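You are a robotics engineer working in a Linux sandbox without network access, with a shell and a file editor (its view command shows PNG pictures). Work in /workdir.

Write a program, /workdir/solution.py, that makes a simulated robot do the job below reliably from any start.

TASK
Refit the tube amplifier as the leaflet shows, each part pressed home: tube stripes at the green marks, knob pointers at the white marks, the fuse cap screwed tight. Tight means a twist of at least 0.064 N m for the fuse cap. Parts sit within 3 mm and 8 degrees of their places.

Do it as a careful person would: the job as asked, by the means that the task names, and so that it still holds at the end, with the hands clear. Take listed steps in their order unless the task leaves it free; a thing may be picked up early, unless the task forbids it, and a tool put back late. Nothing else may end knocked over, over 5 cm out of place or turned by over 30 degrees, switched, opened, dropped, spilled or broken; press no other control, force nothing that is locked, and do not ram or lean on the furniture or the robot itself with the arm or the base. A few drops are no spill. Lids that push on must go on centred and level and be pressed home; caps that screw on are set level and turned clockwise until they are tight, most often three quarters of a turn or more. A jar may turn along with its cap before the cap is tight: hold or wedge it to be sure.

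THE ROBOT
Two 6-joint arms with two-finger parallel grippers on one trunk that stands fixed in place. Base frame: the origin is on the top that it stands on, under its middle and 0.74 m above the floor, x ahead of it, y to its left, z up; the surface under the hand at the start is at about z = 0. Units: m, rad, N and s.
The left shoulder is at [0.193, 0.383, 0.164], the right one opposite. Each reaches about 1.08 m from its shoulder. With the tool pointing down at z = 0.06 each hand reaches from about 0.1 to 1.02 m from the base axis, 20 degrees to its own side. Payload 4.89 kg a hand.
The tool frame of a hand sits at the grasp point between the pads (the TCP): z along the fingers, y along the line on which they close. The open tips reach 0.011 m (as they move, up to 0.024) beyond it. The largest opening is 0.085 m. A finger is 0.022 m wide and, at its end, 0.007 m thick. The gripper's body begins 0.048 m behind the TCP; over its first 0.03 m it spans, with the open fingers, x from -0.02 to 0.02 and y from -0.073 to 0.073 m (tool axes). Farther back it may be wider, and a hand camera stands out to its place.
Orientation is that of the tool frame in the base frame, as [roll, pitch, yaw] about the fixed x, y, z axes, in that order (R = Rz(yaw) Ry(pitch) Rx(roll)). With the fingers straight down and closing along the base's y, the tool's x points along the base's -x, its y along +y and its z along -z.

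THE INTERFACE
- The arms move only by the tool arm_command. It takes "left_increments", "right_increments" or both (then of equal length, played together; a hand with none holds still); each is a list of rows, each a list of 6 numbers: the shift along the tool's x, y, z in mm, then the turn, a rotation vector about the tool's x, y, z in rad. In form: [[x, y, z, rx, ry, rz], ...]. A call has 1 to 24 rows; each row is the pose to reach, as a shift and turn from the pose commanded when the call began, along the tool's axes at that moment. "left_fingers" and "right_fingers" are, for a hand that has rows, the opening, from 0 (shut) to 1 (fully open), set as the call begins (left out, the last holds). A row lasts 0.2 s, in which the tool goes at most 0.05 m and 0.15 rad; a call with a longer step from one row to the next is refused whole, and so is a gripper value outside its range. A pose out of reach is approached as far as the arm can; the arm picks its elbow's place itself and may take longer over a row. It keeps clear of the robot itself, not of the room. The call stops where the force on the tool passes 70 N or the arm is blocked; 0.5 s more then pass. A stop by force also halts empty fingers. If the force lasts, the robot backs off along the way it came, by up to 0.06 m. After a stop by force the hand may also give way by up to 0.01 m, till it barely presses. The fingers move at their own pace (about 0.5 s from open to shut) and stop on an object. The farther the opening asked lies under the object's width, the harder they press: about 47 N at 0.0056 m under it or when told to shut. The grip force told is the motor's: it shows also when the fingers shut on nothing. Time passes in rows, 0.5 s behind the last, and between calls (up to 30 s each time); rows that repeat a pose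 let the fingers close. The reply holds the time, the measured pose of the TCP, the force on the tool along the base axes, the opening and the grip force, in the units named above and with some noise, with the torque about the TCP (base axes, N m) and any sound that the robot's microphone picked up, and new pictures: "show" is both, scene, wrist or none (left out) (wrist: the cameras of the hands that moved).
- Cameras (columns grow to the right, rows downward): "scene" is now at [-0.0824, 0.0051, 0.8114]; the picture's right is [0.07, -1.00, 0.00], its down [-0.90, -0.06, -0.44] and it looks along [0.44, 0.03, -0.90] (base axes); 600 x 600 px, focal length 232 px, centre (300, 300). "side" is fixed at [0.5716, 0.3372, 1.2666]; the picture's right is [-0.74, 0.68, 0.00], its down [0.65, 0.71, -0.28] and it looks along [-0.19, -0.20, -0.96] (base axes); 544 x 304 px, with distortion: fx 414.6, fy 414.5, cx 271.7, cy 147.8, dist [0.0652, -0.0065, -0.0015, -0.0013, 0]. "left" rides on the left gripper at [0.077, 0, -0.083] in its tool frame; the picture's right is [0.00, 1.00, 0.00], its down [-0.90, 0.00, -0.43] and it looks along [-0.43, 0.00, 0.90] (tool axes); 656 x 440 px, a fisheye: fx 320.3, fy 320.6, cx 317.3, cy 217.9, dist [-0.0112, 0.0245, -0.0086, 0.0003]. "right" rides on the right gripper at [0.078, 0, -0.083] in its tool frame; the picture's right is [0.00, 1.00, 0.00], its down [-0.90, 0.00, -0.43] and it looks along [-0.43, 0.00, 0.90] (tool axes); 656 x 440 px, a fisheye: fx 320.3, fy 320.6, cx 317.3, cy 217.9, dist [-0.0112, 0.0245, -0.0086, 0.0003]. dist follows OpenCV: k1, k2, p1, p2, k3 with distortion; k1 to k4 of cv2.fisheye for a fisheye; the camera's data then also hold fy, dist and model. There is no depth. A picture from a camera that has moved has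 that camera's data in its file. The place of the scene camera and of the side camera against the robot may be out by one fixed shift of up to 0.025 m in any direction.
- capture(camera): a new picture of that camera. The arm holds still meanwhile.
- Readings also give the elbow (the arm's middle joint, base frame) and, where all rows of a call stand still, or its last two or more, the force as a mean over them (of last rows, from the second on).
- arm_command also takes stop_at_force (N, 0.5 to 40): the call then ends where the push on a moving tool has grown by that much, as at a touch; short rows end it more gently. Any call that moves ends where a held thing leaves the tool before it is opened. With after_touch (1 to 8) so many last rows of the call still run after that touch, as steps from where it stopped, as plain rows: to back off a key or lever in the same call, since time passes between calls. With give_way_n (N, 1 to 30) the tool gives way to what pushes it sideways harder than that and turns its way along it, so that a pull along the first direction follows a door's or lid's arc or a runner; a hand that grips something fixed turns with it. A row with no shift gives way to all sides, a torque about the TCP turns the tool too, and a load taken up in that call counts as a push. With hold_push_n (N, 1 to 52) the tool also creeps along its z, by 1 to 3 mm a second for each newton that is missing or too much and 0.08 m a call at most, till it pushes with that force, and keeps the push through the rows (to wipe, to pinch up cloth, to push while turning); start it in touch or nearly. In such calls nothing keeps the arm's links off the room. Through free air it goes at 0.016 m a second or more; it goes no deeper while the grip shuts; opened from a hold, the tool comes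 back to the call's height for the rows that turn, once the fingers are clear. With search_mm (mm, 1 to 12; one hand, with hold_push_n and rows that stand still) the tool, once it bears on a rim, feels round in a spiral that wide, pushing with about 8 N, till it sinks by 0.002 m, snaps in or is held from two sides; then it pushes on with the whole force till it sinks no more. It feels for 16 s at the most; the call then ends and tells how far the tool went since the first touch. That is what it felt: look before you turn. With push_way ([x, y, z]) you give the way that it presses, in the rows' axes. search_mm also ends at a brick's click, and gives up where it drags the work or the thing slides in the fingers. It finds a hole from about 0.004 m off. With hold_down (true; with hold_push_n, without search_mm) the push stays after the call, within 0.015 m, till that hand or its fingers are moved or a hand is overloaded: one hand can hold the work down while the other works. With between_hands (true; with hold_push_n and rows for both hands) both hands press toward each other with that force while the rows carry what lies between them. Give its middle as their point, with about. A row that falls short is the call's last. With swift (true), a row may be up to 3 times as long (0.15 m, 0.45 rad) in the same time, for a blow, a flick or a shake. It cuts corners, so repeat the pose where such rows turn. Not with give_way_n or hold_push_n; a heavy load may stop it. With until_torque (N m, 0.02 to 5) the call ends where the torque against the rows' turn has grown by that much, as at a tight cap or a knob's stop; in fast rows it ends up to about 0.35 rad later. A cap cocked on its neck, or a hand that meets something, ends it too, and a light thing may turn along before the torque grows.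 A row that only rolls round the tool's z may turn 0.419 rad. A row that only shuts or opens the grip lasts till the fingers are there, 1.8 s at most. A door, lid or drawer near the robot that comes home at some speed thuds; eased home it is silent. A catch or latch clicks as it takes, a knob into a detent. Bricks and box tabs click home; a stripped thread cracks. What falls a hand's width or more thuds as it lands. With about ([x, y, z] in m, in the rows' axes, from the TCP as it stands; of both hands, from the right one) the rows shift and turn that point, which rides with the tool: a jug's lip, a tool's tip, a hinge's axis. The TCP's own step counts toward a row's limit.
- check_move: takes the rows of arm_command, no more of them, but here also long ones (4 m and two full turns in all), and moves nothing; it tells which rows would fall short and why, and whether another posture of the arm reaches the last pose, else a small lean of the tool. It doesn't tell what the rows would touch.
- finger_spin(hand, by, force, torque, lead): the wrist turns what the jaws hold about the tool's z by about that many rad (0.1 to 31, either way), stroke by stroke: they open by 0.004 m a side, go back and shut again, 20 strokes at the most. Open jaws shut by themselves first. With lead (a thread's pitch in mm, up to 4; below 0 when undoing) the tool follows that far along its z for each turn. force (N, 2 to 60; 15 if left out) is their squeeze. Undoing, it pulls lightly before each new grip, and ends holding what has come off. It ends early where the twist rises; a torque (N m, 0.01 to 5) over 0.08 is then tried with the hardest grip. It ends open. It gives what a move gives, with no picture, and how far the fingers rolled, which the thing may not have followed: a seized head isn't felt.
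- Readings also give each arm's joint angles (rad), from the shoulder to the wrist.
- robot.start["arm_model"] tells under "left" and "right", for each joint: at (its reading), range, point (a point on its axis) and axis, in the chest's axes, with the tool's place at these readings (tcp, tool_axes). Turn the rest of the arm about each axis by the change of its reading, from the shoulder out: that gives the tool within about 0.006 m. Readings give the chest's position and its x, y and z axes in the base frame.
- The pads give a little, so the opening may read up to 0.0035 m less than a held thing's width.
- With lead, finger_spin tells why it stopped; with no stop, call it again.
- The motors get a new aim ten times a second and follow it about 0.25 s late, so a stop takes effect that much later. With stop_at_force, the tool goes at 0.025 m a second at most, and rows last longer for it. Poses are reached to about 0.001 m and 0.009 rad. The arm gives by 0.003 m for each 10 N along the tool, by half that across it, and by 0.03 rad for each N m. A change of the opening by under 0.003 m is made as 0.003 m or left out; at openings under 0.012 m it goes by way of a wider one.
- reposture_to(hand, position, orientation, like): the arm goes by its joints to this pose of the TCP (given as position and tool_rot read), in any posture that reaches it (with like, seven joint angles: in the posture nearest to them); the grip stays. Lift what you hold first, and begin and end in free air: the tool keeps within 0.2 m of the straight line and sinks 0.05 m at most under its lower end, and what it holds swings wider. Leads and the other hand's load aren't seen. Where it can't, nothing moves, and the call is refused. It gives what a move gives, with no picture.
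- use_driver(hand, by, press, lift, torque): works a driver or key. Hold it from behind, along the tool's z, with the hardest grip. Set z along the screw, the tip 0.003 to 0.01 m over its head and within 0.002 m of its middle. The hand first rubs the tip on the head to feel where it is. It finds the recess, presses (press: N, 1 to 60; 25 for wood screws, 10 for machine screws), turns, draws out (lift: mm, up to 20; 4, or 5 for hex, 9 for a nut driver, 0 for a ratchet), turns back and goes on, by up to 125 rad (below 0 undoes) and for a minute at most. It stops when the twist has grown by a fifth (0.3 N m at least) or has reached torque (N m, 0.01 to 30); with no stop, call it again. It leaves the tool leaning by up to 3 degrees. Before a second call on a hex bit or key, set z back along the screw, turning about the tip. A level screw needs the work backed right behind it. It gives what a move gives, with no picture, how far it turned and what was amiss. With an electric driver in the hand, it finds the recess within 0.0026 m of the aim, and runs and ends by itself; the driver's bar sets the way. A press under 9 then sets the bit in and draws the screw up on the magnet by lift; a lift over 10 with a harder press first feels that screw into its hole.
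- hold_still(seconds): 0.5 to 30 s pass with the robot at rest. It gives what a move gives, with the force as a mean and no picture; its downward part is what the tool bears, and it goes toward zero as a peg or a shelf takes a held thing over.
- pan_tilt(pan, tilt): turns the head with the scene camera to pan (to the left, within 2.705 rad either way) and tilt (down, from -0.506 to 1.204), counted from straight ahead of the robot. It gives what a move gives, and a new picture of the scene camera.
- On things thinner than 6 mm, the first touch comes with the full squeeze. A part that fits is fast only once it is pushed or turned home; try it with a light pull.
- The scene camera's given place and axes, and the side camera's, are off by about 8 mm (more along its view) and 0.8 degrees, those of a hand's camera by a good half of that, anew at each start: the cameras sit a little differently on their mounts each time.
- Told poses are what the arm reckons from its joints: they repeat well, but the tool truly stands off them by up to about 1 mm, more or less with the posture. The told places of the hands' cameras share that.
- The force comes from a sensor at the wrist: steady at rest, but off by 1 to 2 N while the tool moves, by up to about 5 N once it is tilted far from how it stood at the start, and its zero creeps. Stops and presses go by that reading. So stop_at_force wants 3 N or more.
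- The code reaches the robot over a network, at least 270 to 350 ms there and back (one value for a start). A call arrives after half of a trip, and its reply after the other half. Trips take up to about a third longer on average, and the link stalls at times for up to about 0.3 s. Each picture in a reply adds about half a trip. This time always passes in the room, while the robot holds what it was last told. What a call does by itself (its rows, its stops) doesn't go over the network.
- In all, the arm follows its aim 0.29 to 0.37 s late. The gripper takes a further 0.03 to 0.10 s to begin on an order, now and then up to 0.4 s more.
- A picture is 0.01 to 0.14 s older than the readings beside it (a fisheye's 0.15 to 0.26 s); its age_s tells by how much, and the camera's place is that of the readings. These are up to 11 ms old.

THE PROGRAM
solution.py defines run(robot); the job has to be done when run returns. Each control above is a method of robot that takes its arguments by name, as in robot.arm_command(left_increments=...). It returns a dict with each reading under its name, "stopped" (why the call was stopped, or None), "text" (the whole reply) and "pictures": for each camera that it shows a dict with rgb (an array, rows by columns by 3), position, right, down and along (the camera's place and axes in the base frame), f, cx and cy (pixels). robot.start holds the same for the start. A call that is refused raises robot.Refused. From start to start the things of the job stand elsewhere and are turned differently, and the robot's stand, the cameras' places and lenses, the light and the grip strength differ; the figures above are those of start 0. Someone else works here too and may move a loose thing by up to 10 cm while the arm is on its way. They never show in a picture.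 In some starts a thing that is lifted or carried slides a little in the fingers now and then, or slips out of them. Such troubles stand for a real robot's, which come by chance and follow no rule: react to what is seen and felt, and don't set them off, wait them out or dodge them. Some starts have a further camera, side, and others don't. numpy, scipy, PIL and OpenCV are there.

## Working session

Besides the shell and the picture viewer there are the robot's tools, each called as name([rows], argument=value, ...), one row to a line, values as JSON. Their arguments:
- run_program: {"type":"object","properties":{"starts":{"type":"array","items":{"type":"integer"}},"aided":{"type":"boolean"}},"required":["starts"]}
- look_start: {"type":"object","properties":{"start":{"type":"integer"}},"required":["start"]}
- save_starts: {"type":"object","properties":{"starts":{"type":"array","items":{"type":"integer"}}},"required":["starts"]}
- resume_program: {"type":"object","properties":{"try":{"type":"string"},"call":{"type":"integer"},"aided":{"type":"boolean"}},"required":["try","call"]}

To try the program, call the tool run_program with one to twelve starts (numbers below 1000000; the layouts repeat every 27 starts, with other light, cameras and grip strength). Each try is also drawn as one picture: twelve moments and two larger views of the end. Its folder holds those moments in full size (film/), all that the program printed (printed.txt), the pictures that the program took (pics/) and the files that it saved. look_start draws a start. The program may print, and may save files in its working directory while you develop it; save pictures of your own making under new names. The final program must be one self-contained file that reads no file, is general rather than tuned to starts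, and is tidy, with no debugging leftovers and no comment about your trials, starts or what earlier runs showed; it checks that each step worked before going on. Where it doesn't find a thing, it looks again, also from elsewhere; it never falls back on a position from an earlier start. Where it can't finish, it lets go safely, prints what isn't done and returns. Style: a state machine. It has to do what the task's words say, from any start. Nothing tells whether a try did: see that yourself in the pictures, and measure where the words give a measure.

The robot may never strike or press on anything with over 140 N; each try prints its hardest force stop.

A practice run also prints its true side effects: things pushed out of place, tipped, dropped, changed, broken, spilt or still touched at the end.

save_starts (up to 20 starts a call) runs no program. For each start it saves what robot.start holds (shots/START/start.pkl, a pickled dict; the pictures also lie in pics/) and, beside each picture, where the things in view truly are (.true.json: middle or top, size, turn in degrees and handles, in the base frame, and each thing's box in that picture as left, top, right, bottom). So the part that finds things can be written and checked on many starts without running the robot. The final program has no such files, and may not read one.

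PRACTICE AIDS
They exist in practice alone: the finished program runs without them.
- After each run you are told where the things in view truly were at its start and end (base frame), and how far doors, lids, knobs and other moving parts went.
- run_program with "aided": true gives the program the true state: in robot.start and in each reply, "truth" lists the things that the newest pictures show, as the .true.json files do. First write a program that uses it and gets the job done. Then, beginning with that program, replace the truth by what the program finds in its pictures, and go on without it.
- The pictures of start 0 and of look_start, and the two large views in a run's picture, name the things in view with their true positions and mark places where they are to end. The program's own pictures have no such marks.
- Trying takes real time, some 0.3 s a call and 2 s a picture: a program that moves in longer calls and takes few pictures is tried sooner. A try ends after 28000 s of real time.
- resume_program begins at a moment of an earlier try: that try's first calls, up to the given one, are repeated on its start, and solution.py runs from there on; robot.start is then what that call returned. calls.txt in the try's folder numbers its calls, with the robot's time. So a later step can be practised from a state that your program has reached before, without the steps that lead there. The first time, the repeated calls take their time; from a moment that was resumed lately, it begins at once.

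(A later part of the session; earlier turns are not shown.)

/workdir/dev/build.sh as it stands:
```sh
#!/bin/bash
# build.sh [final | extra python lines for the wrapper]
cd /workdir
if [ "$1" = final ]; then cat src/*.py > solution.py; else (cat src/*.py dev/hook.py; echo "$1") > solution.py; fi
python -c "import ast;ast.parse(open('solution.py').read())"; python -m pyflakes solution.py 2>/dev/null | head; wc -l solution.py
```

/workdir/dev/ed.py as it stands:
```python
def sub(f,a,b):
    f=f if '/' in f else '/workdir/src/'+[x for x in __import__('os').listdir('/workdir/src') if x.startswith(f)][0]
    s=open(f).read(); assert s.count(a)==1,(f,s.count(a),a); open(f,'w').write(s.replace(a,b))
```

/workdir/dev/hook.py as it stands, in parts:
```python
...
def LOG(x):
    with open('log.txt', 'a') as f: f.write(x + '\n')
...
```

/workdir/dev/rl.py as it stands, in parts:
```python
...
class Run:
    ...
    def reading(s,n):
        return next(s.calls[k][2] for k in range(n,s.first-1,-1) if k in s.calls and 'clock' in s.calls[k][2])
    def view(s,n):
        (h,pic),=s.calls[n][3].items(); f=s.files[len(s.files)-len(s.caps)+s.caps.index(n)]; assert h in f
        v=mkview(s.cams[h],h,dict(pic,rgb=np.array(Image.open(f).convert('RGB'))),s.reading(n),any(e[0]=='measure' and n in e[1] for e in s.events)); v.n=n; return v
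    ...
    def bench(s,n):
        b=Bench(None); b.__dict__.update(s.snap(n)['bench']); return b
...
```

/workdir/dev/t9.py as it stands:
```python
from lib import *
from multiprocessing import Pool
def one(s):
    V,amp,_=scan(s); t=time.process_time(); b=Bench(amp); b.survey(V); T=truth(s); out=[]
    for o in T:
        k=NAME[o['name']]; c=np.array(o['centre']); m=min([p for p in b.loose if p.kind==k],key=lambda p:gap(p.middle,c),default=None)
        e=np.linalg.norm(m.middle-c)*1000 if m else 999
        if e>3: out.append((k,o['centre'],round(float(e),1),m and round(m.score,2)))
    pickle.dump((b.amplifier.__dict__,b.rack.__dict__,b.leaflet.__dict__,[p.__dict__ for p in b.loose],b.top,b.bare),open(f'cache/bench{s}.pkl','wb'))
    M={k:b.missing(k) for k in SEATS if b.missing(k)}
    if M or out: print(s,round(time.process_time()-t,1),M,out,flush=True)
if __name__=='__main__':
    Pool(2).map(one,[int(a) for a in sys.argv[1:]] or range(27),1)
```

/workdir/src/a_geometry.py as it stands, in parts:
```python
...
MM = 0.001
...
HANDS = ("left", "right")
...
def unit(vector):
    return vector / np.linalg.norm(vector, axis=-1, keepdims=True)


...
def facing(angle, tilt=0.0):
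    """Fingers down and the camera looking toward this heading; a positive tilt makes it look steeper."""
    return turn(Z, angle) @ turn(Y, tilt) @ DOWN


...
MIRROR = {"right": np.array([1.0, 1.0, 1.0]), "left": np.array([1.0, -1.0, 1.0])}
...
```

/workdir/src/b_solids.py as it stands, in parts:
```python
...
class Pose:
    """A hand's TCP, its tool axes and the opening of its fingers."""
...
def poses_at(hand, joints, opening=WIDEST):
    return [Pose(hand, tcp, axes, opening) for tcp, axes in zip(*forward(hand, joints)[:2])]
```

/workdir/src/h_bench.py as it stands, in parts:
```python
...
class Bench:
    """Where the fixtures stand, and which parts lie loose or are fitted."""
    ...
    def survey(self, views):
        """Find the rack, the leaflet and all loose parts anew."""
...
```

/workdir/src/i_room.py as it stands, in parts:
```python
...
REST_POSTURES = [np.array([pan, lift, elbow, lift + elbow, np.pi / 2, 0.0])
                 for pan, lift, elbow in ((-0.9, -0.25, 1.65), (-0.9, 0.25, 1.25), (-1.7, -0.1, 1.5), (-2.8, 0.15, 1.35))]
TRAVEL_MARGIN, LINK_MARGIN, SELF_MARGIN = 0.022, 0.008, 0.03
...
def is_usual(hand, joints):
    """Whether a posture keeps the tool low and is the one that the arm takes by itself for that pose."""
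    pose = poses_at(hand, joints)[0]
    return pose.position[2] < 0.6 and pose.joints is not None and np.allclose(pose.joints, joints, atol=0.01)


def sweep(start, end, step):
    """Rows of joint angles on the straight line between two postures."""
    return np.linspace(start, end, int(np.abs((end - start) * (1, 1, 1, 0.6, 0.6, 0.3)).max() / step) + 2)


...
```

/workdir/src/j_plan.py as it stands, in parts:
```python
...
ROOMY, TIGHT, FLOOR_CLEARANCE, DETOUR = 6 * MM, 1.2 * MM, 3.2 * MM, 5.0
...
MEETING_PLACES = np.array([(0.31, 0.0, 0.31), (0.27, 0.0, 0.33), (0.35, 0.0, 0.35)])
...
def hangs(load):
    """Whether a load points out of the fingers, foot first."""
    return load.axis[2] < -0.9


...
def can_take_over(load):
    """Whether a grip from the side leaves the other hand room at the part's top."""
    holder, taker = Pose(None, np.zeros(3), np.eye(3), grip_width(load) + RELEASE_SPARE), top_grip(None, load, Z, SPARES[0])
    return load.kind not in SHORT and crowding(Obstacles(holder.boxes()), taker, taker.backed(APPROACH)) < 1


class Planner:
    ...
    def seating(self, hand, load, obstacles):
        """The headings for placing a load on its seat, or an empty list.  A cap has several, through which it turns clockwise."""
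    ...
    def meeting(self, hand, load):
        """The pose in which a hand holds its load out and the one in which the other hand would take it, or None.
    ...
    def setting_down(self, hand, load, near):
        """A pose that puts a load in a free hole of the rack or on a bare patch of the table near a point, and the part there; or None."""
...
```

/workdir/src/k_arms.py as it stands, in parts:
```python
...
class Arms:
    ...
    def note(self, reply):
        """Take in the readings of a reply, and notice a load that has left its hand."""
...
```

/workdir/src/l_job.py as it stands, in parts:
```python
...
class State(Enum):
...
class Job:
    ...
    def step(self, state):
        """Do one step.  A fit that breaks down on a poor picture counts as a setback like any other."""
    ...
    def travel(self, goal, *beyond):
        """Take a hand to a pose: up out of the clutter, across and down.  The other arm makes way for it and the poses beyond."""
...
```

```bash
cd /workdir; cp -r src bak/src_1229_2300; cat src/f_fit.py; sed -n 140,200p src/d_camera.py; grep -n "\.tint\|\.ground\|\.grey\|raw_tint\|nearness" src/*.py | cut -c1-170
```

```text
# ---------------------------------------------------------------- fitting a part's shape to pictures

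TWO_ENDED, SHORT = ("capacitor", "shield can", "fuse cap"), ("fuse cap", "knob")
FOOT_BLUENESS, TOP_REDNESS, HOLE_CONTRAST, STRIPE_CONTRAST, POINTER_CONTRAST = 0.48, 0.2, 0.5, 0.3, 0.15
EDGE_WEIGHT, CLEAR_GAIN = 0.3, 1.22
# Shifts along the tool's x, y and z and turns about its x and y: those that a grip leaves open, and those of a slide.
GRIP_DOUBT = np.array([1 * MM, 0.3 * MM, 0.6 * MM, 0.01, 0.008])
SLIDE_SPREAD = np.array([3 * MM, 0.3 * MM, 3 * MM, 0.01, 0.06])
SWINGS = (-0.9, -0.6, -0.3, 0.3, 0.6, 0.9)


def spun(vectors, angles):
    """Vectors of the xz plane, turned about z."""
    return vectors[..., :1] * level(angles) + vectors[..., 2:] * Z


def unhidden(shape, points, viewer):
    """Which points of a shape's skin the shape itself doesn't hide; all in the shape's own axes."""
    towards = points[:, None] + unit(viewer - points)[:, None] * np.arange(4, 60, 4)[:, None] * MM
    return (np.hypot(towards[..., 0], towards[..., 1]) > shape.radius_at(towards[..., 2]) - 1.5 * MM).all(1)


def edges(shape, viewer, crisp):
    """The edges of a shape as seen from a point of its xz plane: places, the ways out across them, the colours inside.

    The crisp ones leave out the glass, take in what has no colour of its own, and follow the rims more closely."""
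    corners, slopes, normals = shape.corners, shape.slopes, shape.normals
    paints, found = [None if colour == ("glass" if crisp else "mirror") else colour for colour in shape.colours], []
    for k, colour in enumerate(paints):
        count = int((shape.heights[k + 1] - shape.heights[k]) / (3 * MM))
        if colour and count:
            stations = np.linspace(corners[k], corners[k + 1], 2 * count + 1)[1::2]
            cosine = (stations[:, 0] - normals[k, 2] / normals[k, 0] * (viewer[2] - stations[:, 2])) / (viewer[0] + 1e-9)
            stations, angles = stations[np.abs(cosine) < 1], np.arccos(cosine[np.abs(cosine) < 1])
            for side in (angles, -angles):
                found += [(p, n, colour) for p, n in zip(spun(stations, side), spun(normals[k], side))]
        if k and shape.radii[k] > 0:
            before = paints[k - 1]
            angles = np.linspace(0, 2 * np.pi, max(12, int(shape.radii[k] * (6 if crisp else 2) / MM)), endpoint=False)
            rim = spun(corners[k], angles)
            rays = unit(viewer - rim)
            lower, upper = ((spun(normals[j], angles) * rays).sum(-1) > 0.03 for j in (k - 1, k))
            across = unit(np.cross(level(angles + np.pi / 2), rays))
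            for inside, shown, outward in ((before, lower & ~(upper & (before == colour)), slopes[k - 1]),
                                           (colour, upper & ~(lower & bool(before)), -slopes[k])):
                ways = across * np.sign((across * spun(outward, angles)).sum(-1, keepdims=True))
                found += [(p, n, inside) for p, n in zip(rim[shown], ways[shown]) if inside]
    points, ways, colours = (np.array(column) for column in zip(*found))
    seen = unhidden(shape, points, viewer)
    return points[seen], ways[seen], colours[seen]


def spots(shape, viewer):
    """Places on the faces of a shape that have its telling colour and are turned to the viewer."""
    angles = np.linspace(0, 2 * np.pi, 12, endpoint=False)
    found = [np.zeros((0, 3))]
    for k in np.flatnonzero(np.array(shape.colours) == shape.telling):
        for share in (0.45, 0.75):
            ring = spun(shape.corners[k] + share * (shape.corners[k + 1] - shape.corners[k]), angles)
            found.append(ring[(spun(shape.normals[k], angles) * unit(viewer - ring)).sum(-1) > 0.25])
    points = np.vstack(found)
    return points[unhidden(shape, points, viewer)]


class Evidence:
    """How well one view bears out poses of a part that lie near its present one."""

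    def __init__(self, view, part, in_sight, crisp=False):
        axes = frame_about(part.axis, view.place - part.middle)
        viewer = (view.place - part.middle) @ axes
        visible = lambda local: view.shows(part.middle + local @ axes.T) & in_sight(part.middle + local @ axes.T, view.place)
        points, ways, colours = edges(part.shape, viewer, crisp)
        seen, faces = visible(points), spots(part.shape, viewer)
        self.view, self.points, self.colours = view, points[seen] @ axes.T, colours[seen]
        self.telling, self.spots = part.shape.telling, faces[visible(faces)] @ axes.T
        places = part.middle + self.points
        self.ways = unit(view.pixel(places + 0.1 * MM * ways[seen] @ axes.T) - view.pixel(places))
        self.pixel_size = np.linalg.norm(part.middle - view.place) / view.focal[0]
        self.share = seen.mean()
        self.weight = self.share * (MM / self.pixel_size) ** 2

    def edge_scores(self, middles, turns, blur):
        """Each edge counts for its contrast, and for having the right colour inside and not outside."""
        view = self.view
        pixels = view.pixel(middles[:, None] + self.points @ turns)
        total = 0.0
        for reach in (max(1.0, 0.4 * blur / self.pixel_size), max(2.0, blur / self.pixel_size)):
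            inside, outside = pixels - reach * self.ways, pixels + reach * self.ways
            contrast = np.linalg.norm((view.read(view.tint, inside) - view.read(view.tint, outside)) / (0.12, 0.12, 0.4), axis=-1)
            total = total + (contrast / (1 + contrast)).sum(1)
            for colour in COLOURS.keys() & self.colours:
                image, chosen = view.likeness(colour), self.colours == colour
                total = total + (view.read(image, inside[:, chosen]) - 0.8 * view.read(image, outside[:, chosen])).sum(1)
        return total / (4 * len(self.points))

    def spot_likeness(self, middles, turns):
        return self.view.sample(self.view.likeness(self.telling), middles[:, None] + self.spots @ turns)

    def nearest_edges(self, points):
        """Where the picture's steepest slopes lie next to the edges at these points, and from 0 to 1 how clear they are."""
        pixels, steps = self.view.pixel(points), np.arange(-4.5, 4.6, 0.5)
        lines = pixels[:, None] + steps[:, None] * self.ways[:, None]
        colours = np.mean([self.view.read(self.view.rgb, lines + side * self.ways[:, None, ::-1] * (1, -1)) for side in (-1, 0, 1)], 0)
        slopes = np.linalg.norm(colours[:, 3:] - colours[:, :-3], axis=-1) / (colours.mean((1, 2))[:, None] + 0.1)
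        steps = steps[3:] - 0.75
        best = np.clip((slopes * np.exp(-steps ** 2 / 8)).argmax(1), 1, len(steps) - 2)
        before, top, after = (slopes[np.arange(len(best)), best + k] for k in (-1, 0, 1))
        found = steps[best] + np.clip(0.25 * (before - after) / np.minimum(before - 2 * top + after, -1e-6), -0.5, 0.5)
        return pixels + found[:, None] * self.ways, top ** 2 / (top ** 2 + 0.2 ** 2)


def always(points, eye):
    return np.ones(len(points), bool)


def narrow_down(score, offsets, spread, rounds, count=120):
    """Sample offsets around these, keep the best and sample again more narrowly.  Returns them, the spread and the score."""
    random = np.random.default_rng(rounds)
    for _ in range(rounds):
        trials = offsets + random.normal(size=(count, len(offsets))) @ spread.T
        scores = score(trials)
        best = np.argsort(-scores)[:count // 8]
        offsets = trials[best].mean(0)
        spread = np.linalg.cholesky(np.cov(trials[best].T) + 0.12 * spread @ spread.T)
    return offsets, spread, float(scores[best].mean())


def rate(part, evidence, middles, axes):
    """How well the evidence about a part bears out these poses near its own."""
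    turns = Rotation.from_rotvec(np.cross(axes, part.axis)).as_matrix()
    blur = min(np.linalg.norm(middles.std(0)), 0.7 * part.shape.radius)
    edge_score = np.average([e.edge_scores(middles, turns, blur) for e in evidence], 0, [e.weight for e in evidence])
    likeness = np.hstack([e.spot_likeness(middles, turns) for e in evidence])
    return edge_score + 0.15 * (likeness - 0.5).sum(1) / (likeness.shape[1] + 1)


def gather(part, views, in_sight, crisp=False):
    """The evidence of the views that show a part best."""
    return sorted((e for e in (Evidence(view, part, in_sight, crisp) for view in views) if e.share > 0.2), key=lambda e: -e.weight)[:4]


def fit(part, views, freedom, spread, doubt, in_sight=always, stages=(2, 3, 4), crisp=False):
    """The pose of a part that agrees best with the views.

    freedom gives middles and axes for rows of offsets from a part's pose, spread is how widely to sample these
    at first, and doubt the offsets that cost a hundredth of the score."""
    def score(trials):
        return rate(part, evidence, *freedom(start, trials)) - 0.01 * ((trials / doubt) ** 2).sum(1)

    start, offsets, spread = part, np.zeros(len(spread)), np.diag(np.array(spread, float))
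    views = [view for view in views if view.shows(np.array([part.at(0.0), part.middle, part.at(part.shape.length)])).any()]
    views = sorted(views, key=lambda view: np.linalg.norm(view.place - part.middle))[:6]
    for rounds in stages:
        evidence = gather(part, views, in_sight, crisp)
        if not evidence:
            return replace(part, score=0.0)
        offsets, spread, best = narrow_down(score, offsets, spread, rounds)
        (middle,), (axis,) = freedom(start, offsets[None])
        part, views = replace(part, middle=middle, axis=axis, score=best), [e.view for e in evidence]
    return part


def polish(part, views, freedom, doubt, in_sight=always):
    """A part, moved till its edges lie on those of the pictures to a fraction of a pixel.

    Its offsets are doubted as they grow beyond the given sizes."""
    def places(offsets):
        (middle,), (axis,) = freedom(part, offsets[None])
        return [middle + e.points @ turn(np.cross(axis, part.axis), 1.0) for e in evidence]

    def errors(offsets):
        misses = np.concatenate([((e.view.pixel(points) - pixels) * e.ways).sum(1) for e, points, pixels in zip(evidence, places(offsets), found)])
        return np.r_[np.sign(misses) * np.sqrt(EDGE_WEIGHT * np.concatenate(clear) * np.log1p((misses / 0.5) ** 2)), offsets / doubt]

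    offsets, evidence = np.zeros(len(doubt)), gather(part, views, in_sight, crisp=True)
    for _ in range(4 if evidence else 0):
        found, clear = zip(*[e.nearest_edges(points) for e, points in zip(evidence, places(offsets))])
        offsets = least_squares(errors, offsets, x_scale=doubt, max_nfev=8).x
    (middle,), (axis,) = freedom(part, offsets[None])
    return replace(part, middle=middle, axis=axis)


def agreement(part, views, in_sight):
    """The share of a part's edges that the pictures show clearly, and within about a pixel of their places."""
    shares = []
    for e in gather(part, views, in_sight, crisp=True):
        pixels, clear = e.nearest_edges(part.middle + e.points)
        shares.append(np.mean(clear * np.exp(-0.8 * ((pixels - e.view.pixel(part.middle + e.points)) ** 2).sum(1))))
    return np.mean(shares or 0.0)


def best_polished(guesses, views, freedom, doubt, in_sight):
    return max((polish(guess, views, freedom, doubt, in_sight) for guess in guesses), key=lambda part: agreement(part, views, in_sight))


def resting(part, offsets):
    """The poses of a part that lies or leans on a level floor, for shifts along x and y and changes of its heading and rise."""
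    rise = elevation(part.axis)
    rises = rise + offsets[:, 3]
    axes = rising(heading(part.axis) + offsets[:, 2], rises)
    return part.middle + np.c_[offsets[:, :2], part.shape.support(rises) - part.shape.support(rise)], axes


def upright(part, offsets):
    """The poses of a standing part, for shifts along x and y."""
    return part.middle + np.c_[offsets, np.zeros(len(offsets))], np.tile(part.axis, (len(offsets), 1))


def fit_resting(part, views, reach, in_sight=always, lean=0.01):
    return fit(part, views, resting, (reach, reach, 25 * reach, lean), (0.03, 0.03, 1.0, 3 * lean), in_sight)


def fit_upright(part, views, reach, in_sight=always):
    return fit(part, views, upright, (reach, reach), (3 * reach, 3 * reach), in_sight)


def refit(part, views, reach, in_sight, either_way=False):
    """A loose part, fitted anew to these views, if asked also with its ends swapped."""
    lean = 0.004 + 0.2 * abs(part.axis[2]) * (part.kind not in SHORT)
    if part.is_on_end:
        freedom, doubt, best = upright, (MM, MM), fit_upright(part, views, reach, in_sight)
    else:
        fits = [fit_resting(way, views, reach, in_sight, lean) for way in ([part, part.reversed()] if either_way else [part])]
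        freedom, doubt, best = resting, (MM, MM, 0.03, lean), max(fits, key=lambda found: found.score)
    unmoved = replace(part if part.axis @ best.axis > 0 else part.reversed(), score=best.score)
    return best_polished([best, unmoved], views, freedom, np.array(doubt), in_sight)


def fit_posture(part, views, in_sight):
    """A short part as it is, unless the views agree much better with its standing or lying in another way."""
    axes = np.vstack([Z, -Z, rising(np.radians(np.arange(0, 360, 20)), part.shape.resting_rise)])
    ways = [settled(part.kind, part.middle, part.floor, axis) for axis in axes]
    lying = sorted((fit_resting(way, views, 4 * MM, in_sight) for way in ways[2:]), key=lambda way: way.score)
    best = max((refit(way, views, 3 * MM, in_sight) for way in ways[:2] + lying[-3:]), key=lambda way: agreement(way, views, in_sight))
    return best if agreement(best, views, in_sight) > CLEAR_GAIN * agreement(part, views, in_sight) else part


def fit_held(part, tool, views):
    """Fit a part between the pads of a tool with this pose.

    It is taken to sit nearly as it was gripped, unless the pictures agree much better with a slide or a swing."""
    def between_pads(part, offsets):
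        return part.middle + offsets[:, :3] @ tool.axes.T, Rotation.from_rotvec(offsets[:, 3:] @ tool.axes.T[:2]).apply(part.axis)

    def swung(angle):
        swing, pivot = turn(tool.axes[:, 1], angle), tool(0.012 * Z)
        return replace(part, middle=pivot + swing @ (part.middle - pivot), axis=swing @ part.axis, blank=part.blank @ swing.T,
                       mark=None if part.mark is None else swing @ part.mark)

    in_sight = clear_of(tool.pads())
    kept = polish(part, views, between_pads, GRIP_DOUBT, in_sight)
    if part.kind == "fuse":
        return kept
    spread = SLIDE_SPREAD * (1, 1, 1, 1, min(1.0, part.shape.length / 0.06))
    guesses = [fit(part, views, between_pads, reach * spread, 4 * spread, in_sight, (3, 4), crisp) for reach, crisp in product((0.7, 1.5), (False, True))]
    swings = [fit(swung(angle), views, between_pads, SLIDE_SPREAD, 4 * SLIDE_SPREAD, in_sight, (3, 3))
              for angle in SWINGS if abs(part.axis @ tool.axes[:, 2]) < 0.9]
    slid = best_polished(guesses + [part] + sorted(swings, key=lambda guess: guess.score)[-2:], views, between_pads, spread, in_sight)
    return slid if agreement(slid, views, in_sight) > CLEAR_GAIN * agreement(kept, views, in_sight) else kept


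def fit_plate(views, colour, corners, frame, reach, swing):
    """The frame in which a flat four-cornered face of this colour stands, and how well its edges show."""
    corners, share = np.array(corners) * MM, np.linspace(0.05, 0.95, 10)[:, None]
    sides = np.roll(corners, -1, 0) - corners
    edge = np.vstack([corner + share * side for corner, side in zip(corners, sides)])
    inward = np.repeat(unit(np.roll(sides, -1, 0)), len(share), 0)

    def score(trials):
        blur = np.clip(1.5 * trials[:, :2].std(0).max(), 2 * MM, 0.08)
        turns = Rotation.from_rotvec((frame.angle + trials[:, 2:]) * Z).as_matrix().transpose(0, 2, 1)
        total, seen = 0.0, 0.0
        for depth in (blur, 0.4 * blur):
            inside, outside = (frame.origin + (trials * (1, 1, 0))[:, None] + (edge + d * inward) @ turns for d in (depth, -depth))
            for view in views:
                a, b, image = view.pixel(inside), view.pixel(outside), view.likeness(colour)
                both = view.read(view.open_pixels, a) * view.read(view.open_pixels, b)
                total, seen = total + (both * (view.read(image, a) - view.read(image, b))).sum(1), seen + both.sum(1)
        return total / (seen.max() + 1)

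    views = sorted(views, key=lambda view: -view.shows(frame(edge)).sum())[:8]
    offsets, _, best = narrow_down(score, np.zeros(3), np.diag([reach, reach, swing]), 11, 200)
    return Frame(frame.origin + offsets * (1, 1, 0), frame.angle + offsets[2]), best


def read_stripe(part, view, in_sight):
    """A tube with what this view shows of its white stripe.

    Where the base mirrors the lamps overhead it tells nothing, since a glint looks much like a stripe."""
    shape, axes = part.shape, frame_about(part.axis, view.place - part.middle)
    angles, base = np.radians(np.arange(-120, 121)), shape.colours.index("glass")
    line = np.linspace(shape.corners[base - 1] + 2.5 * MM * Z, shape.corners[base] - 2.5 * MM * Z, 8)
    points, sides = part.middle + spun(line[:, None], angles) @ axes.T, level(angles) @ axes.T
    rays = unit(view.place - points)
    slant = (sides * rays).sum(-1)
    seen = view.shows(points) & in_sight(points.reshape(-1, 3), view.place).reshape(8, -1)
    seen &= (slant > 0.12) & (2 * slant * sides[:, 2] - rays[..., 2] < 0.3)
    light = np.ma.masked_array(view.sample(view.tint, points)[..., 1:].sum(-1), ~seen | (seen.sum(0) < 3))
    profile = np.ma.median(light, 0).filled(np.nan)
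    mean = np.convolve(profile, np.ones(9) / 9, "same")
    rise = mean[20:-20] - np.maximum(mean[4:-36], mean[36:-4])
    if not (rise > STRIPE_CONTRAST).any():
        blank = sides[20:-20][np.isfinite(rise)][5:-5:5]
        refuted = part.mark is not None and (blank @ part.mark > 0.97).sum() > 4
        return replace(part, mark=None if refuted else part.mark, blank=np.vstack([part.blank, blank]))
    best = 20 + np.nanargmax(rise)
    window = slice(best - 16, best + 17)
    excess = np.nan_to_num(profile[window] - mean[best] + 0.7 * np.nanmax(rise)).clip(1e-9)
    return replace(part, mark=axes @ level(np.average(angles[window], weights=excess)))


def read_pointer(part, view):
    """A knob with the direction of the dark bar on its top."""
    def darkness(angle):
        way = axes @ level(angle)
        strip = grid(part.at(part.shape.length) + 5.5 * MM * way, np.cross(part.axis, way), way, 5 * MM, 3.5 * MM, step)
        light = ndimage.gaussian_filter(view.sample(view.tint, strip)[..., 2], 1.5)
        return np.minimum(light[:, :-20], light[:, 20:]) - light[:, 10:-10]

    axes, step = frame_about(part.axis), 0.2 * MM
    angle = max(np.radians(np.arange(0, 360, 6)), key=lambda angle: darkness(angle).mean(0).max())
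    for _ in range(2):
        dark = darkness(angle)
        if dark.mean(0).max() < POINTER_CONTRAST:
            return part
        weights = (dark - 0.5 * dark.max(1, keepdims=True)).clip(1e-9)
        middles = weights @ np.arange(dark.shape[1]) / weights.sum(1)
        angle += np.arctan(np.polyfit(np.arange(len(dark)), middles, 1, w=dark.max(1).clip(1e-3))[0])
    return replace(part, mark=axes @ level(angle))


def topness(kind, view, end, axes):
    """From 1 where an end looks like a top to -1 where it looks like a foot.

    The top of a can has a small hole and its foot is wide open; only the foot of a capacitor is blue, only the top of the cap red."""
    circle = level(np.linspace(0, 2 * np.pi, 24, endpoint=False)) @ axes.T
    if kind == "fuse cap":
        return np.tanh(6 * (np.median(view.sample(view.tint, end + 2 * MM * circle)[:, 0]) - TOP_REDNESS))
    if kind == "capacitor":
        return np.tanh(5 * (FOOT_BLUENESS - np.median(view.sample(view.tint, end + 4 * MM * circle) @ (-1, 1, -0.3))))
    middles = end + np.array(list(product(np.arange(-3, 3.1, 0.5), np.arange(-1, 1.1, 0.5)))) @ axes.T[:2] * MM
    rings = view.sample(view.tint, middles[:, None, None] + np.array([2.5, 5.8, 9.8, 13])[:, None, None] * MM * circle)
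    inner, rim, outer = np.median(np.linalg.norm(np.diff(rings, axis=1) / (0.1, 0.1, 0.3), axis=-1), -1).T
    return np.tanh(2 * ((rim - (inner + outer) / 2).max() - HOLE_CONTRAST))


def read_end(part, view, in_sight):
    """A part with what this view shows of its nearer end, its axis reversed if the views so far call for it."""
    side = np.sign((view.place - part.middle) @ part.axis)
    end, axes = part.middle + side * part.shape.length / 2 * part.axis, frame_about(part.axis, view.place - part.middle)
    slant, face = unit(view.place - end) @ part.axis, end + 7 * MM * np.vstack([axes.T[:2], -axes.T[:2]])
    if side * slant < 0.3 or not (view.shows(face) & in_sight(face, view.place)).all():
        return part
    part = replace(part, certainty=part.certainty + slant * topness(part.kind, view, end, axes))
    return part if part.certainty >= 0 else part.reversed()


def read_details(part, view, in_sight=always):
    """The part with what this view shows of its stripe, its pointer or its ends."""
    if part.kind in TUBES:
        return read_stripe(part, view, in_sight)
    if part.kind in TWO_ENDED:
        return read_end(part, view, in_sight)
    faces_camera = unit(view.place - part.at(part.shape.length)) @ part.axis > 0.4
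    return read_pointer(part, view) if part.kind == "knob" and faces_camera else part

def table_tint(views):
    """The commonest brownish tint on the table top."""
    points = table_points(0.0, 0.01)
    tints = np.vstack([view.sample(view.raw_tint, points[view.shows(points)]) for view in views])
    tints = tints[(tints[:, 0] > 0.04) & (tints[:, 1] < -0.02)]
    usual = np.median(tints, 0)
    for _ in range(3):
        usual = np.median(tints[np.abs(tints - usual)[:, :2].max(1) < 0.05], 0)
    return usual
src/d_camera.py:106:    def raw_tint(self):
src/d_camera.py:112:        return self.raw_tint - self.camera.table_tint
src/d_camera.py:114:    def nearness(self, colour):
src/d_camera.py:117:        near = np.exp(-0.5 * (((self.tint - usual) / spread) ** 2).sum(-1))
src/d_camera.py:123:        return self.nearness("table") + self.nearness("wood")
src/d_camera.py:128:            near = self.nearness(colour)
src/d_camera.py:129:            share = near / (self.ground + 0.08 + (0 if colour in ("table", "wood") else near))
src/d_camera.py:144:    tints = np.vstack([view.sample(view.raw_tint, points[view.shows(points)]) for view in views])
src/e_amp.py:31:    seen, light = view.shows(points).astype(np.float32), np.log(view.sample(view.grey, points) + 8)
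src/e_amp.py:64:    image = view.sample(view.grey, grid(guess, across, along, 12 * MM + reach, 12 * MM + reach, PATTERN_STEP))
src/f_fit.py:91:            contrast = np.linalg.norm((view.read(view.tint, inside) - view.read(view.tint, outside)) / (0.12, 0.12, 0.4), axis=-1)
src/f_fit.py:300:    light = np.ma.masked_array(view.sample(view.tint, points)[..., 1:].sum(-1), ~seen | (seen.sum(0) < 3))
src/f_fit.py:319:        light = ndimage.gaussian_filter(view.sample(view.tint, strip)[..., 2], 1.5)
src/f_fit.py:340:        return np.tanh(6 * (np.median(view.sample(view.tint, end + 2 * MM * circle)[:, 0]) - TOP_REDNESS))
src/f_fit.py:342:        return np.tanh(5 * (FOOT_BLUENESS - np.median(view.sample(view.tint, end + 4 * MM * circle) @ (-1, 1, -0.3))))
src/f_fit.py:344:    rings = view.sample(view.tint, middles[:, None, None] + np.array([2.5, 5.8, 9.8, 13])[:, None, None] * MM * circle)
src/g_find.py:39:            least[where] = np.minimum(least[where], view.read(cv2.blur(0.15 / (0.15 + view.ground), (3, 3)), pixels))
```

```bash
cd /workdir/dev; export OMP_NUM_THREADS=1 OPENBLAS_NUM_THREADS=1; cat > t83.py <<'E'
from rl import *
import tracemalloc
R=Run('026_start106'); amp=R.bench(70).amplifier; V=[R.view(n) for n in R.caps if n<58]; del R
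tracemalloc.start(); b=Bench(amp)
for name in ('find_fallen','find_in_rack','find_flat','find_leaning'):
    def w(f,name=name):
        def g(*a):
            tracemalloc.reset_peak(); r=f(*a); print(name,[x>>20 for x in tracemalloc.get_traced_memory()]); return r
        return g
    setattr(b,name,w(getattr(b,name)))
b.survey(V)
for s in tracemalloc.take_snapshot().statistics('lineno')[:8]: print(s)
E
python t83.py
```

```text
find_fallen [72, 72]
find_in_rack [82, 140]
find_flat [156, 200]
find_flat [156, 206]
find_fallen [156, 156]
find_fallen [156, 156]
/workdir/src/d_camera.py:132: size=61.4 MiB, count=471, average=134 KiB
/workdir/src/d_camera.py:119: size=26.4 MiB, count=57, average=475 KiB
/workdir/src/d_camera.py:114: size=23.1 MiB, count=14, average=1691 KiB
/workdir/src/d_camera.py:99: size=6767 KiB, count=48, average=141 KiB
/workdir/src/g_find.py:100: size=299 KiB, count=2, average=150 KiB
/workdir/src/g_find.py:94: size=299 KiB, count=2, average=150 KiB
```

```bash
cd /workdir; for d in runs/026_* runs/025_*; do echo "$d $(stat -c %y $d/log.txt | cut -c12-19) $(stat -c %y $d/solution.py | cut -c12-19) $(tail -1 $d/calls.txt | cut -c1-20) pics $(ls $d/pics | wc -l)"; done; ls -l --time-style=full-iso runs/026_start106/pics | awk '{print $7,$9}' | sort -k2 -n | awk 'NR%30==0' | cut -c1-8,19-; df -h /workdir | tail -1
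```

```text
runs/026_start103 21:40:06 19:18:18 851 2206.7 s arm_com pics 370
runs/026_start105 21:34:17 19:18:58 819 2045.5 s arm_com pics 358
runs/026_start106 22:36:56 19:18:18 1275 3288.6 s arm_co pics 736
runs/026_start107 19:19:49 19:18:54 10 18.0 s arm_comman pics 8
runs/026_start81 21:15:19 19:18:59 709 1755.0 s arm_com pics 304
runs/026_start83 21:58:50 19:19:38 923 2487.9 s arm_com pics 406
runs/026_start87 21:40:33 19:19:40 859 2178.8 s arm_com pics 362
runs/026_start91 21:31:19 19:19:42 767 2033.3 s arm_com pics 330
runs/026_start93 21:46:34 19:18:58 904 2317.0 s arm_com pics 378
runs/026_start94 21:45:12 19:18:16 925 2277.8 s arm_com pics 426
runs/026_start95 21:46:53 19:18:18 1019 2449.0 s arm_co pics 468
runs/026_start96 21:39:00 19:19:43 856 2143.4 s arm_com pics 380
runs/025_start37 18:33:14 18:00:37 256 564.6 s arm_comm pics 140
runs/025_start53 19:02:09 18:00:38 389 956.9 s arm_comm pics 200
runs/025_start78 18:30:32 18:00:37 223 519.2 s arm_comm pics 124
00:00:00 034_right.json
00:00:00 080_left.json
00:00:00 128_right.json
00:00:00 169_right.json
00:00:00 241_left.json
00:00:00 307_left.json
00:00:00 377_left.json
00:00:00 450_right.json
00:00:00 510_right.json
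00:00:00 574_left.json
00:00:00 646_left.json
00:00:00 845_right.json
00:00:00 929_right.json
00:00:00 964_left.json
00:00:00 999_right.json
00:00:00 1035_left.json
00:00:00 1071_right.json
00:00:00 1107_left.json
00:00:00 1146_left.json
00:00:00 1182_right.json
00:00:00 1217_left.json
00:00:00 1255_right.json
00:00:00 1292_right.json
00:00:00 1329_left.json
/dev/vda        252G  5.7G   76G   7% /
```

```bash
cd /workdir/dev; export OMP_NUM_THREADS=1 OPENBLAS_NUM_THREADS=1; python - <<'E'
from ed import sub
sub('i','''TRAVEL_MARGIN, LINK_MARGIN''','''UPRIGHT_POSTURE = np.array([-0.9, -0.45, 1.0, 0.55, np.pi / 2, 0.0])
TRAVEL_MARGIN, LINK_MARGIN''')
sub('k','''    def joints(self, hand):
        joints = self.pose(hand).joints
        return np.delete(self.reading[f"{hand}_joint angles"], 2) if joints is None else joints
''','''    def measured_joints(self, hand):
        return np.delete(self.reading[f"{hand}_joint angles"], 2)

    def joints(self, hand):
        joints = self.pose(hand).joints
        return self.measured_joints(hand) if joints is None else joints
''')
sub('k','''    def push(self, hand, force''','''    def reposture(self, hand, waypoints):
        """Move an arm along straight lines in joint space by its joints, so that it can pass a singular posture.

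        A step that is refused because it lies right at such a posture is left out."""
        for start, end in zip(waypoints, waypoints[1:]):
            for joints in sweep(start, end, 0.3)[1:]:
                pose = poses_at(hand, joints)[0]
                with suppress(self.robot.Refused):
                    self.note(self.robot.reposture_to(hand=hand, position=pose.position.tolist(), like=np.insert(joints, 2, 0.0).tolist(),
                                                      orientation=Rotation.from_matrix(pose.axes).as_euler("xyz").tolist()))

    def push(self, hand, force''')
sub('a','from dataclasses import','from contextlib import suppress\nfrom dataclasses import')
sub('l','''    SURVEY = auto()''','''    UNFOLD = auto()
    SURVEY = auto()''')
sub('l','''        state = State.CHOOSE
        while''','''        state = State.UNFOLD
        while''')
sub('l','''    def survey(self):''','''    def unfold(self):
        """Bring an arm that begins in an odd posture, such as leaning over backward, over the top into its usual one."""
        for hand in HANDS:
            joints = self.arms.measured_joints(hand)
            if not is_usual(hand, joints):
                self.steps += 15
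                self.arms.reposture(hand, [joints, np.r_[joints[0], UPRIGHT_POSTURE[1:]], UPRIGHT_POSTURE, REST_POSTURES[0]])
                return State.UNFOLD
        return State.SURVEY

    def survey(self):''')
sub('j','''    def meeting(self, hand, load):
        """The pose in which a hand holds its load out and the one in which the other hand would take it, or None.

        The hands form a V: the part slants up toward the one at its top, and the other points down at its side."""
        obstacles, toward = self.obstacles(), MIRROR[hand][1] * (-Y if hangs(load) else Y)
        axis, way = unit(toward + Z), unit(toward - Z)
        for place in MEETING_PLACES:
''','''    def meeting(self, hand, load, obstacles):
        """The pose in which a hand holds its load out and the one in which the other hand would take it, or None.

        The hands form a V: the part slants up toward the one at its top, and the other points down at its side."""
        toward = MIRROR[hand][1] * (-Y if hangs(load) else Y)
        slants = [np.pi / 4] if hangs(load) else [np.pi / 4, np.arccos(-load.axis[2]) / 2]
        for slant, place in product(slants, MEETING_PLACES):
            axis, way = np.sin(slant) * toward + np.cos(slant) * Z, unit(toward - Z)
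''')
sub('j','''            if cost == np.inf or (self.seating(pose.hand, load, obstacles) if hangs(load) else can_take_over(load)):
                return cost
            return cost + DETOUR
''','''            return cost if cost == np.inf or self.leads_on(pose.hand, load, obstacles) else cost + DETOUR
''')
sub('j','''    def seating_cost(self''','''    def leads_on(self, hand, load, obstacles):
        """Whether a load can go straight to its seat, or else to the other hand."""
        if hangs(load):
            return bool(self.seating(hand, load, obstacles))
        return can_take_over(load) and self.meeting(hand, load, obstacles) is not None

    def seating_cost(self''')
sub('l','self.planner.meeting(giver, arms.load[giver])','self.planner.meeting(giver, arms.load[giver], self.planner.obstacles())')
sub('l','''        """Put the load where it can be gripped in a better way."""
        arms, hand = self.arms, self.holder
        setting = self.planner.setting_down(hand, arms.load[hand], arms.pose(hand).position)
''','''        """Put the load where it can be gripped in a better way.  The longer a part gives trouble, the more that place varies."""
        arms, hand = self.arms, self.holder
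        near = arms.pose(hand).position + self.random.uniform(-2, 2, 3) * self.steps * MM
        setting = self.planner.setting_down(hand, arms.load[hand], near)
''')
E
cat > x_unfold.py <<'E'
def SCRIPT(job, spy):
    LOG(f"start {spy.start['left_joint angles']} {spy.start['right_joint angles']}")
    s = job.step(State.UNFOLD); LOG(f'{s}')
    for n, c in spy.calls.items(): LOG(f"{n} {np.round(c[1].get('like'), 2)} -> {c[2]['left_joint angles']} {c[2]['left_position']} {c[2]['stopped']} t{c[2]['clock']}")
    LOG(f'{job.step(State.UNFOLD)}')
    job.travel(Pose('left', np.array([0.36, 0.3, 0.3]), facing(0.0, 0.1)))
    LOG(f"{job.arms.reading['left_joint angles']} {job.arms.reading['left_position']}")
E
./build.sh "$(cat x_unfold.py)"; (python t9.py > /tmp/t9.log 2>&1 &)
```

```text
2632 solution.py
```

run_program(starts=[107])

```text
start 107: the program ran to its end; ended at 36 s after 19 calls; force stops 0; side effects: none; picture: runs/027_start107/film.png
truly, at the start (base frame, m): cartridge fuse middle [0.199, 0.363, 0.02], turned -109.0 degrees; brown based tube middle [0.423, 0.372, 0.021], turned -63.0 degrees; blue capacitor middle [0.529, -0.087, 0.015], turned -9.0 degrees; blue capacitor middle [0.618, -0.236, 0.015], turned -170.0 degrees; black based tube middle [0.366, 0.445, 0.055], turned -139.0 degrees; black based tube middle [0.512, 0.268, 0.015], turned 165.0 degrees; black based tube middle [0.282, 0.404, 0.055], turned -74.0 degrees; black based tube middle [0.241, 0.488, 0.055], turned -124.0 degrees; red based tube middle [0.304, 0.466, 0.042], turned -84.0 degrees; shield can middle [0.162, -0.038, 0.019], turned 95.0 degrees; red based tube middle [0.371, 0.245, 0.014], turned 54.0 degrees; shield can middle [0.477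, -0.201, 0.019], turned 6.0 degrees; red based tube middle [0.22, 0.425, 0.042], turned -101.0 degrees; shield can middle [0.517, -0.285, 0.019], turned 174.0 degrees; pointer knob middle [0.293, -0.282, 0.01], turned -145.0 degrees; pointer knob middle [0.099, -0.176, 0.01], turned 21.0 degrees
truly, at the end (base frame, m): cartridge fuse middle [0.199, 0.363, 0.02], turned -109.0 degrees; brown based tube middle [0.423, 0.372, 0.021], turned -63.0 degrees; blue capacitor middle [0.529, -0.087, 0.015], turned -9.0 degrees; blue capacitor middle [0.618, -0.236, 0.015], turned -170.0 degrees; black based tube middle [0.366, 0.445, 0.055], turned -139.0 degrees; black based tube middle [0.512, 0.268, 0.015], turned 165.0 degrees; black based tube middle [0.282, 0.404, 0.055], turned -74.0 degrees; black based tube middle [0.241, 0.488, 0.055], turned -124.0 degrees; red based tube middle [0.304, 0.466, 0.042], turned -84.0 degrees; shield can middle [0.162, -0.038, 0.019], turned 95.0 degrees; red based tube middle [0.371, 0.245, 0.014], turned 54.0 degrees; shield can middle [0.477, -0.201, 0.019], turned 6.0 degrees; red based tube middle [0.22, 0.425, 0.042], turned -101.0 degrees; shield can middle [0.517, -0.285, 0.019], turned 174.0 degrees; pointer knob middle [0.293, -0.282, 0.01], turned -145.0 degrees; pointer knob middle [0.099, -0.176, 0.01], turned 21.0 degrees
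```

```bash
cd /workdir; cat runs/027_start107/log.txt | cut -c1-220; cat /tmp/t9.log
```

```text
start [1.908, -1.101, 0.0, 0.04, -1.065, 1.571, 1.906] [0.737, 0.168, 0.0, 1.524, 1.691, 1.571, 0.737]
#0 t0 cpu1 UNFOLD brown tube 0
State.UNFOLD
1 [ 1.91 -0.94  0.    0.28 -0.66  1.57  1.43] -> [1.906, -0.941, 0.0, 0.284, -0.661, 1.574, 1.424] [0.0936, 0.9204, 0.4829] None t1.7
2 [ 1.91 -0.78  0.    0.52 -0.26  1.57  0.95] -> [1.908, -0.775, 0.0, 0.52, -0.258, 1.571, 0.953] [0.0316, 0.7443, 0.6047] None t3.5
3 [ 1.91 -0.61  0.    0.76  0.15  1.57  0.48] -> [1.901, -0.613, 0.0, 0.759, 0.141, 1.574, 0.469] [-0.0374, 0.5467, 0.6571] None t5.2
4 [ 1.91 -0.45  0.    1.    0.55  1.57  0.  ] -> [1.908, -0.445, 0.0, 0.995, 0.541, 1.571, 0.0] [-0.1064, 0.351, 0.6389] None t7.0
5 [ 1.63 -0.45  0.    1.    0.55  1.57  0.  ] -> [1.623, -0.454, 0.0, 1.002, 0.553, 1.569, -0.002] [-0.0806, 0.3076, 0.6388] None t8.5
6 [ 1.35 -0.45  0.    1.    0.55  1.57  0.  ] -> [1.335, -0.45, 0.0, 1.0, 0.546, 1.566, -0.012] [-0.0441, 0.2733, 0.6387] None t10.1
7 [ 1.07 -0.45  0.    1.    0.55  1.57  0.  ] -> [1.068, -0.45, 0.0, 1.002, 0.552, 1.573, 0.003] [0.0007, 0.25, 0.6387] None t11.6
8 [ 0.78 -0.45  0.    1.    0.55  1.57  0.  ] -> [0.78, -0.452, 0.0, 1.002, 0.55, 1.569, -0.007] [0.05, 0.2407, 0.6385] None t13.1
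9 [ 0.5  -0.45  0.    1.    0.55  1.57  0.  ] -> [0.494, -0.452, 0.0, 1.002, 0.548, 1.567, -0.016] [0.1003, 0.245, 0.6384] None t14.7
10 [ 0.22 -0.45  0.    1.    0.55  1.57  0.  ] -> [0.22, -0.45, 0.0, 1.0, 0.55, 1.569, -0.003] [0.1473, 0.2628, 0.6389] None t16.2
11 [-0.06 -0.45  0.    1.    0.55  1.57  0.  ] -> [-0.061, -0.452, 0.0, 1.002, 0.55, 1.569, -0.002] [0.1877, 0.2931, 0.6387] None t17.8
12 [-0.34 -0.45  0.    1.    0.55  1.57  0.  ] -> [-0.347, -0.454, 0.0, 1.002, 0.55, 1.566, -0.007] [0.2175, 0.3333, 0.6389] None t19.3
13 [-0.62 -0.45  0.    1.    0.55  1.57  0.  ] -> [-0.621, -0.452, 0.0, 1.002, 0.553, 1.569, -0.002] [0.2359, 0.3804, 0.6386] None t20.8
14 [-0.9  -0.45  0.    1.    0.55  1.57  0.  ] -> [-0.897, -0.449, 0.0, 0.998, 0.546, 1.571, 0.003] [0.2399, 0.4304, 0.6383] None t22.4
15 [-0.9  -0.38  0.    1.22  0.83  1.57  0.  ] -> [-0.899, -0.379, 0.0, 1.211, 0.826, 1.573, 0.0] [0.3089, 0.5179, 0.5796] None t23.9
16 [-0.9  -0.32  0.    1.43  1.12  1.57  0.  ] -> [-0.899, -0.311, 0.0, 1.428, 1.11, 1.573, 0.002] [0.3639, 0.5872, 0.4981] None t25.5
17 [-0.9  -0.25  0.    1.65  1.4   1.57  0.  ] -> [-0.899, -0.25, 0.0, 1.649, 1.398, 1.573, 0.002] [0.402, 0.6348, 0.4001] None t27.0
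#17 t27 cpu1 UNFOLD brown tube 0
State.SURVEY
[-0.049, -0.419, 0.0, 1.991, 1.473, 1.571, -0.047] [0.3607, 0.3006, 0.3006]
6 33.5 {} [('black tube', [0.462, 0.254, 0.015], 5.2, 0.41), ('knob', [0.214, -0.297, 0.01], 3.3, 0.53)]
11 44.3 {} [('red tube', [0.397, 0.244, 0.033], 5.3, 0.41)]
```

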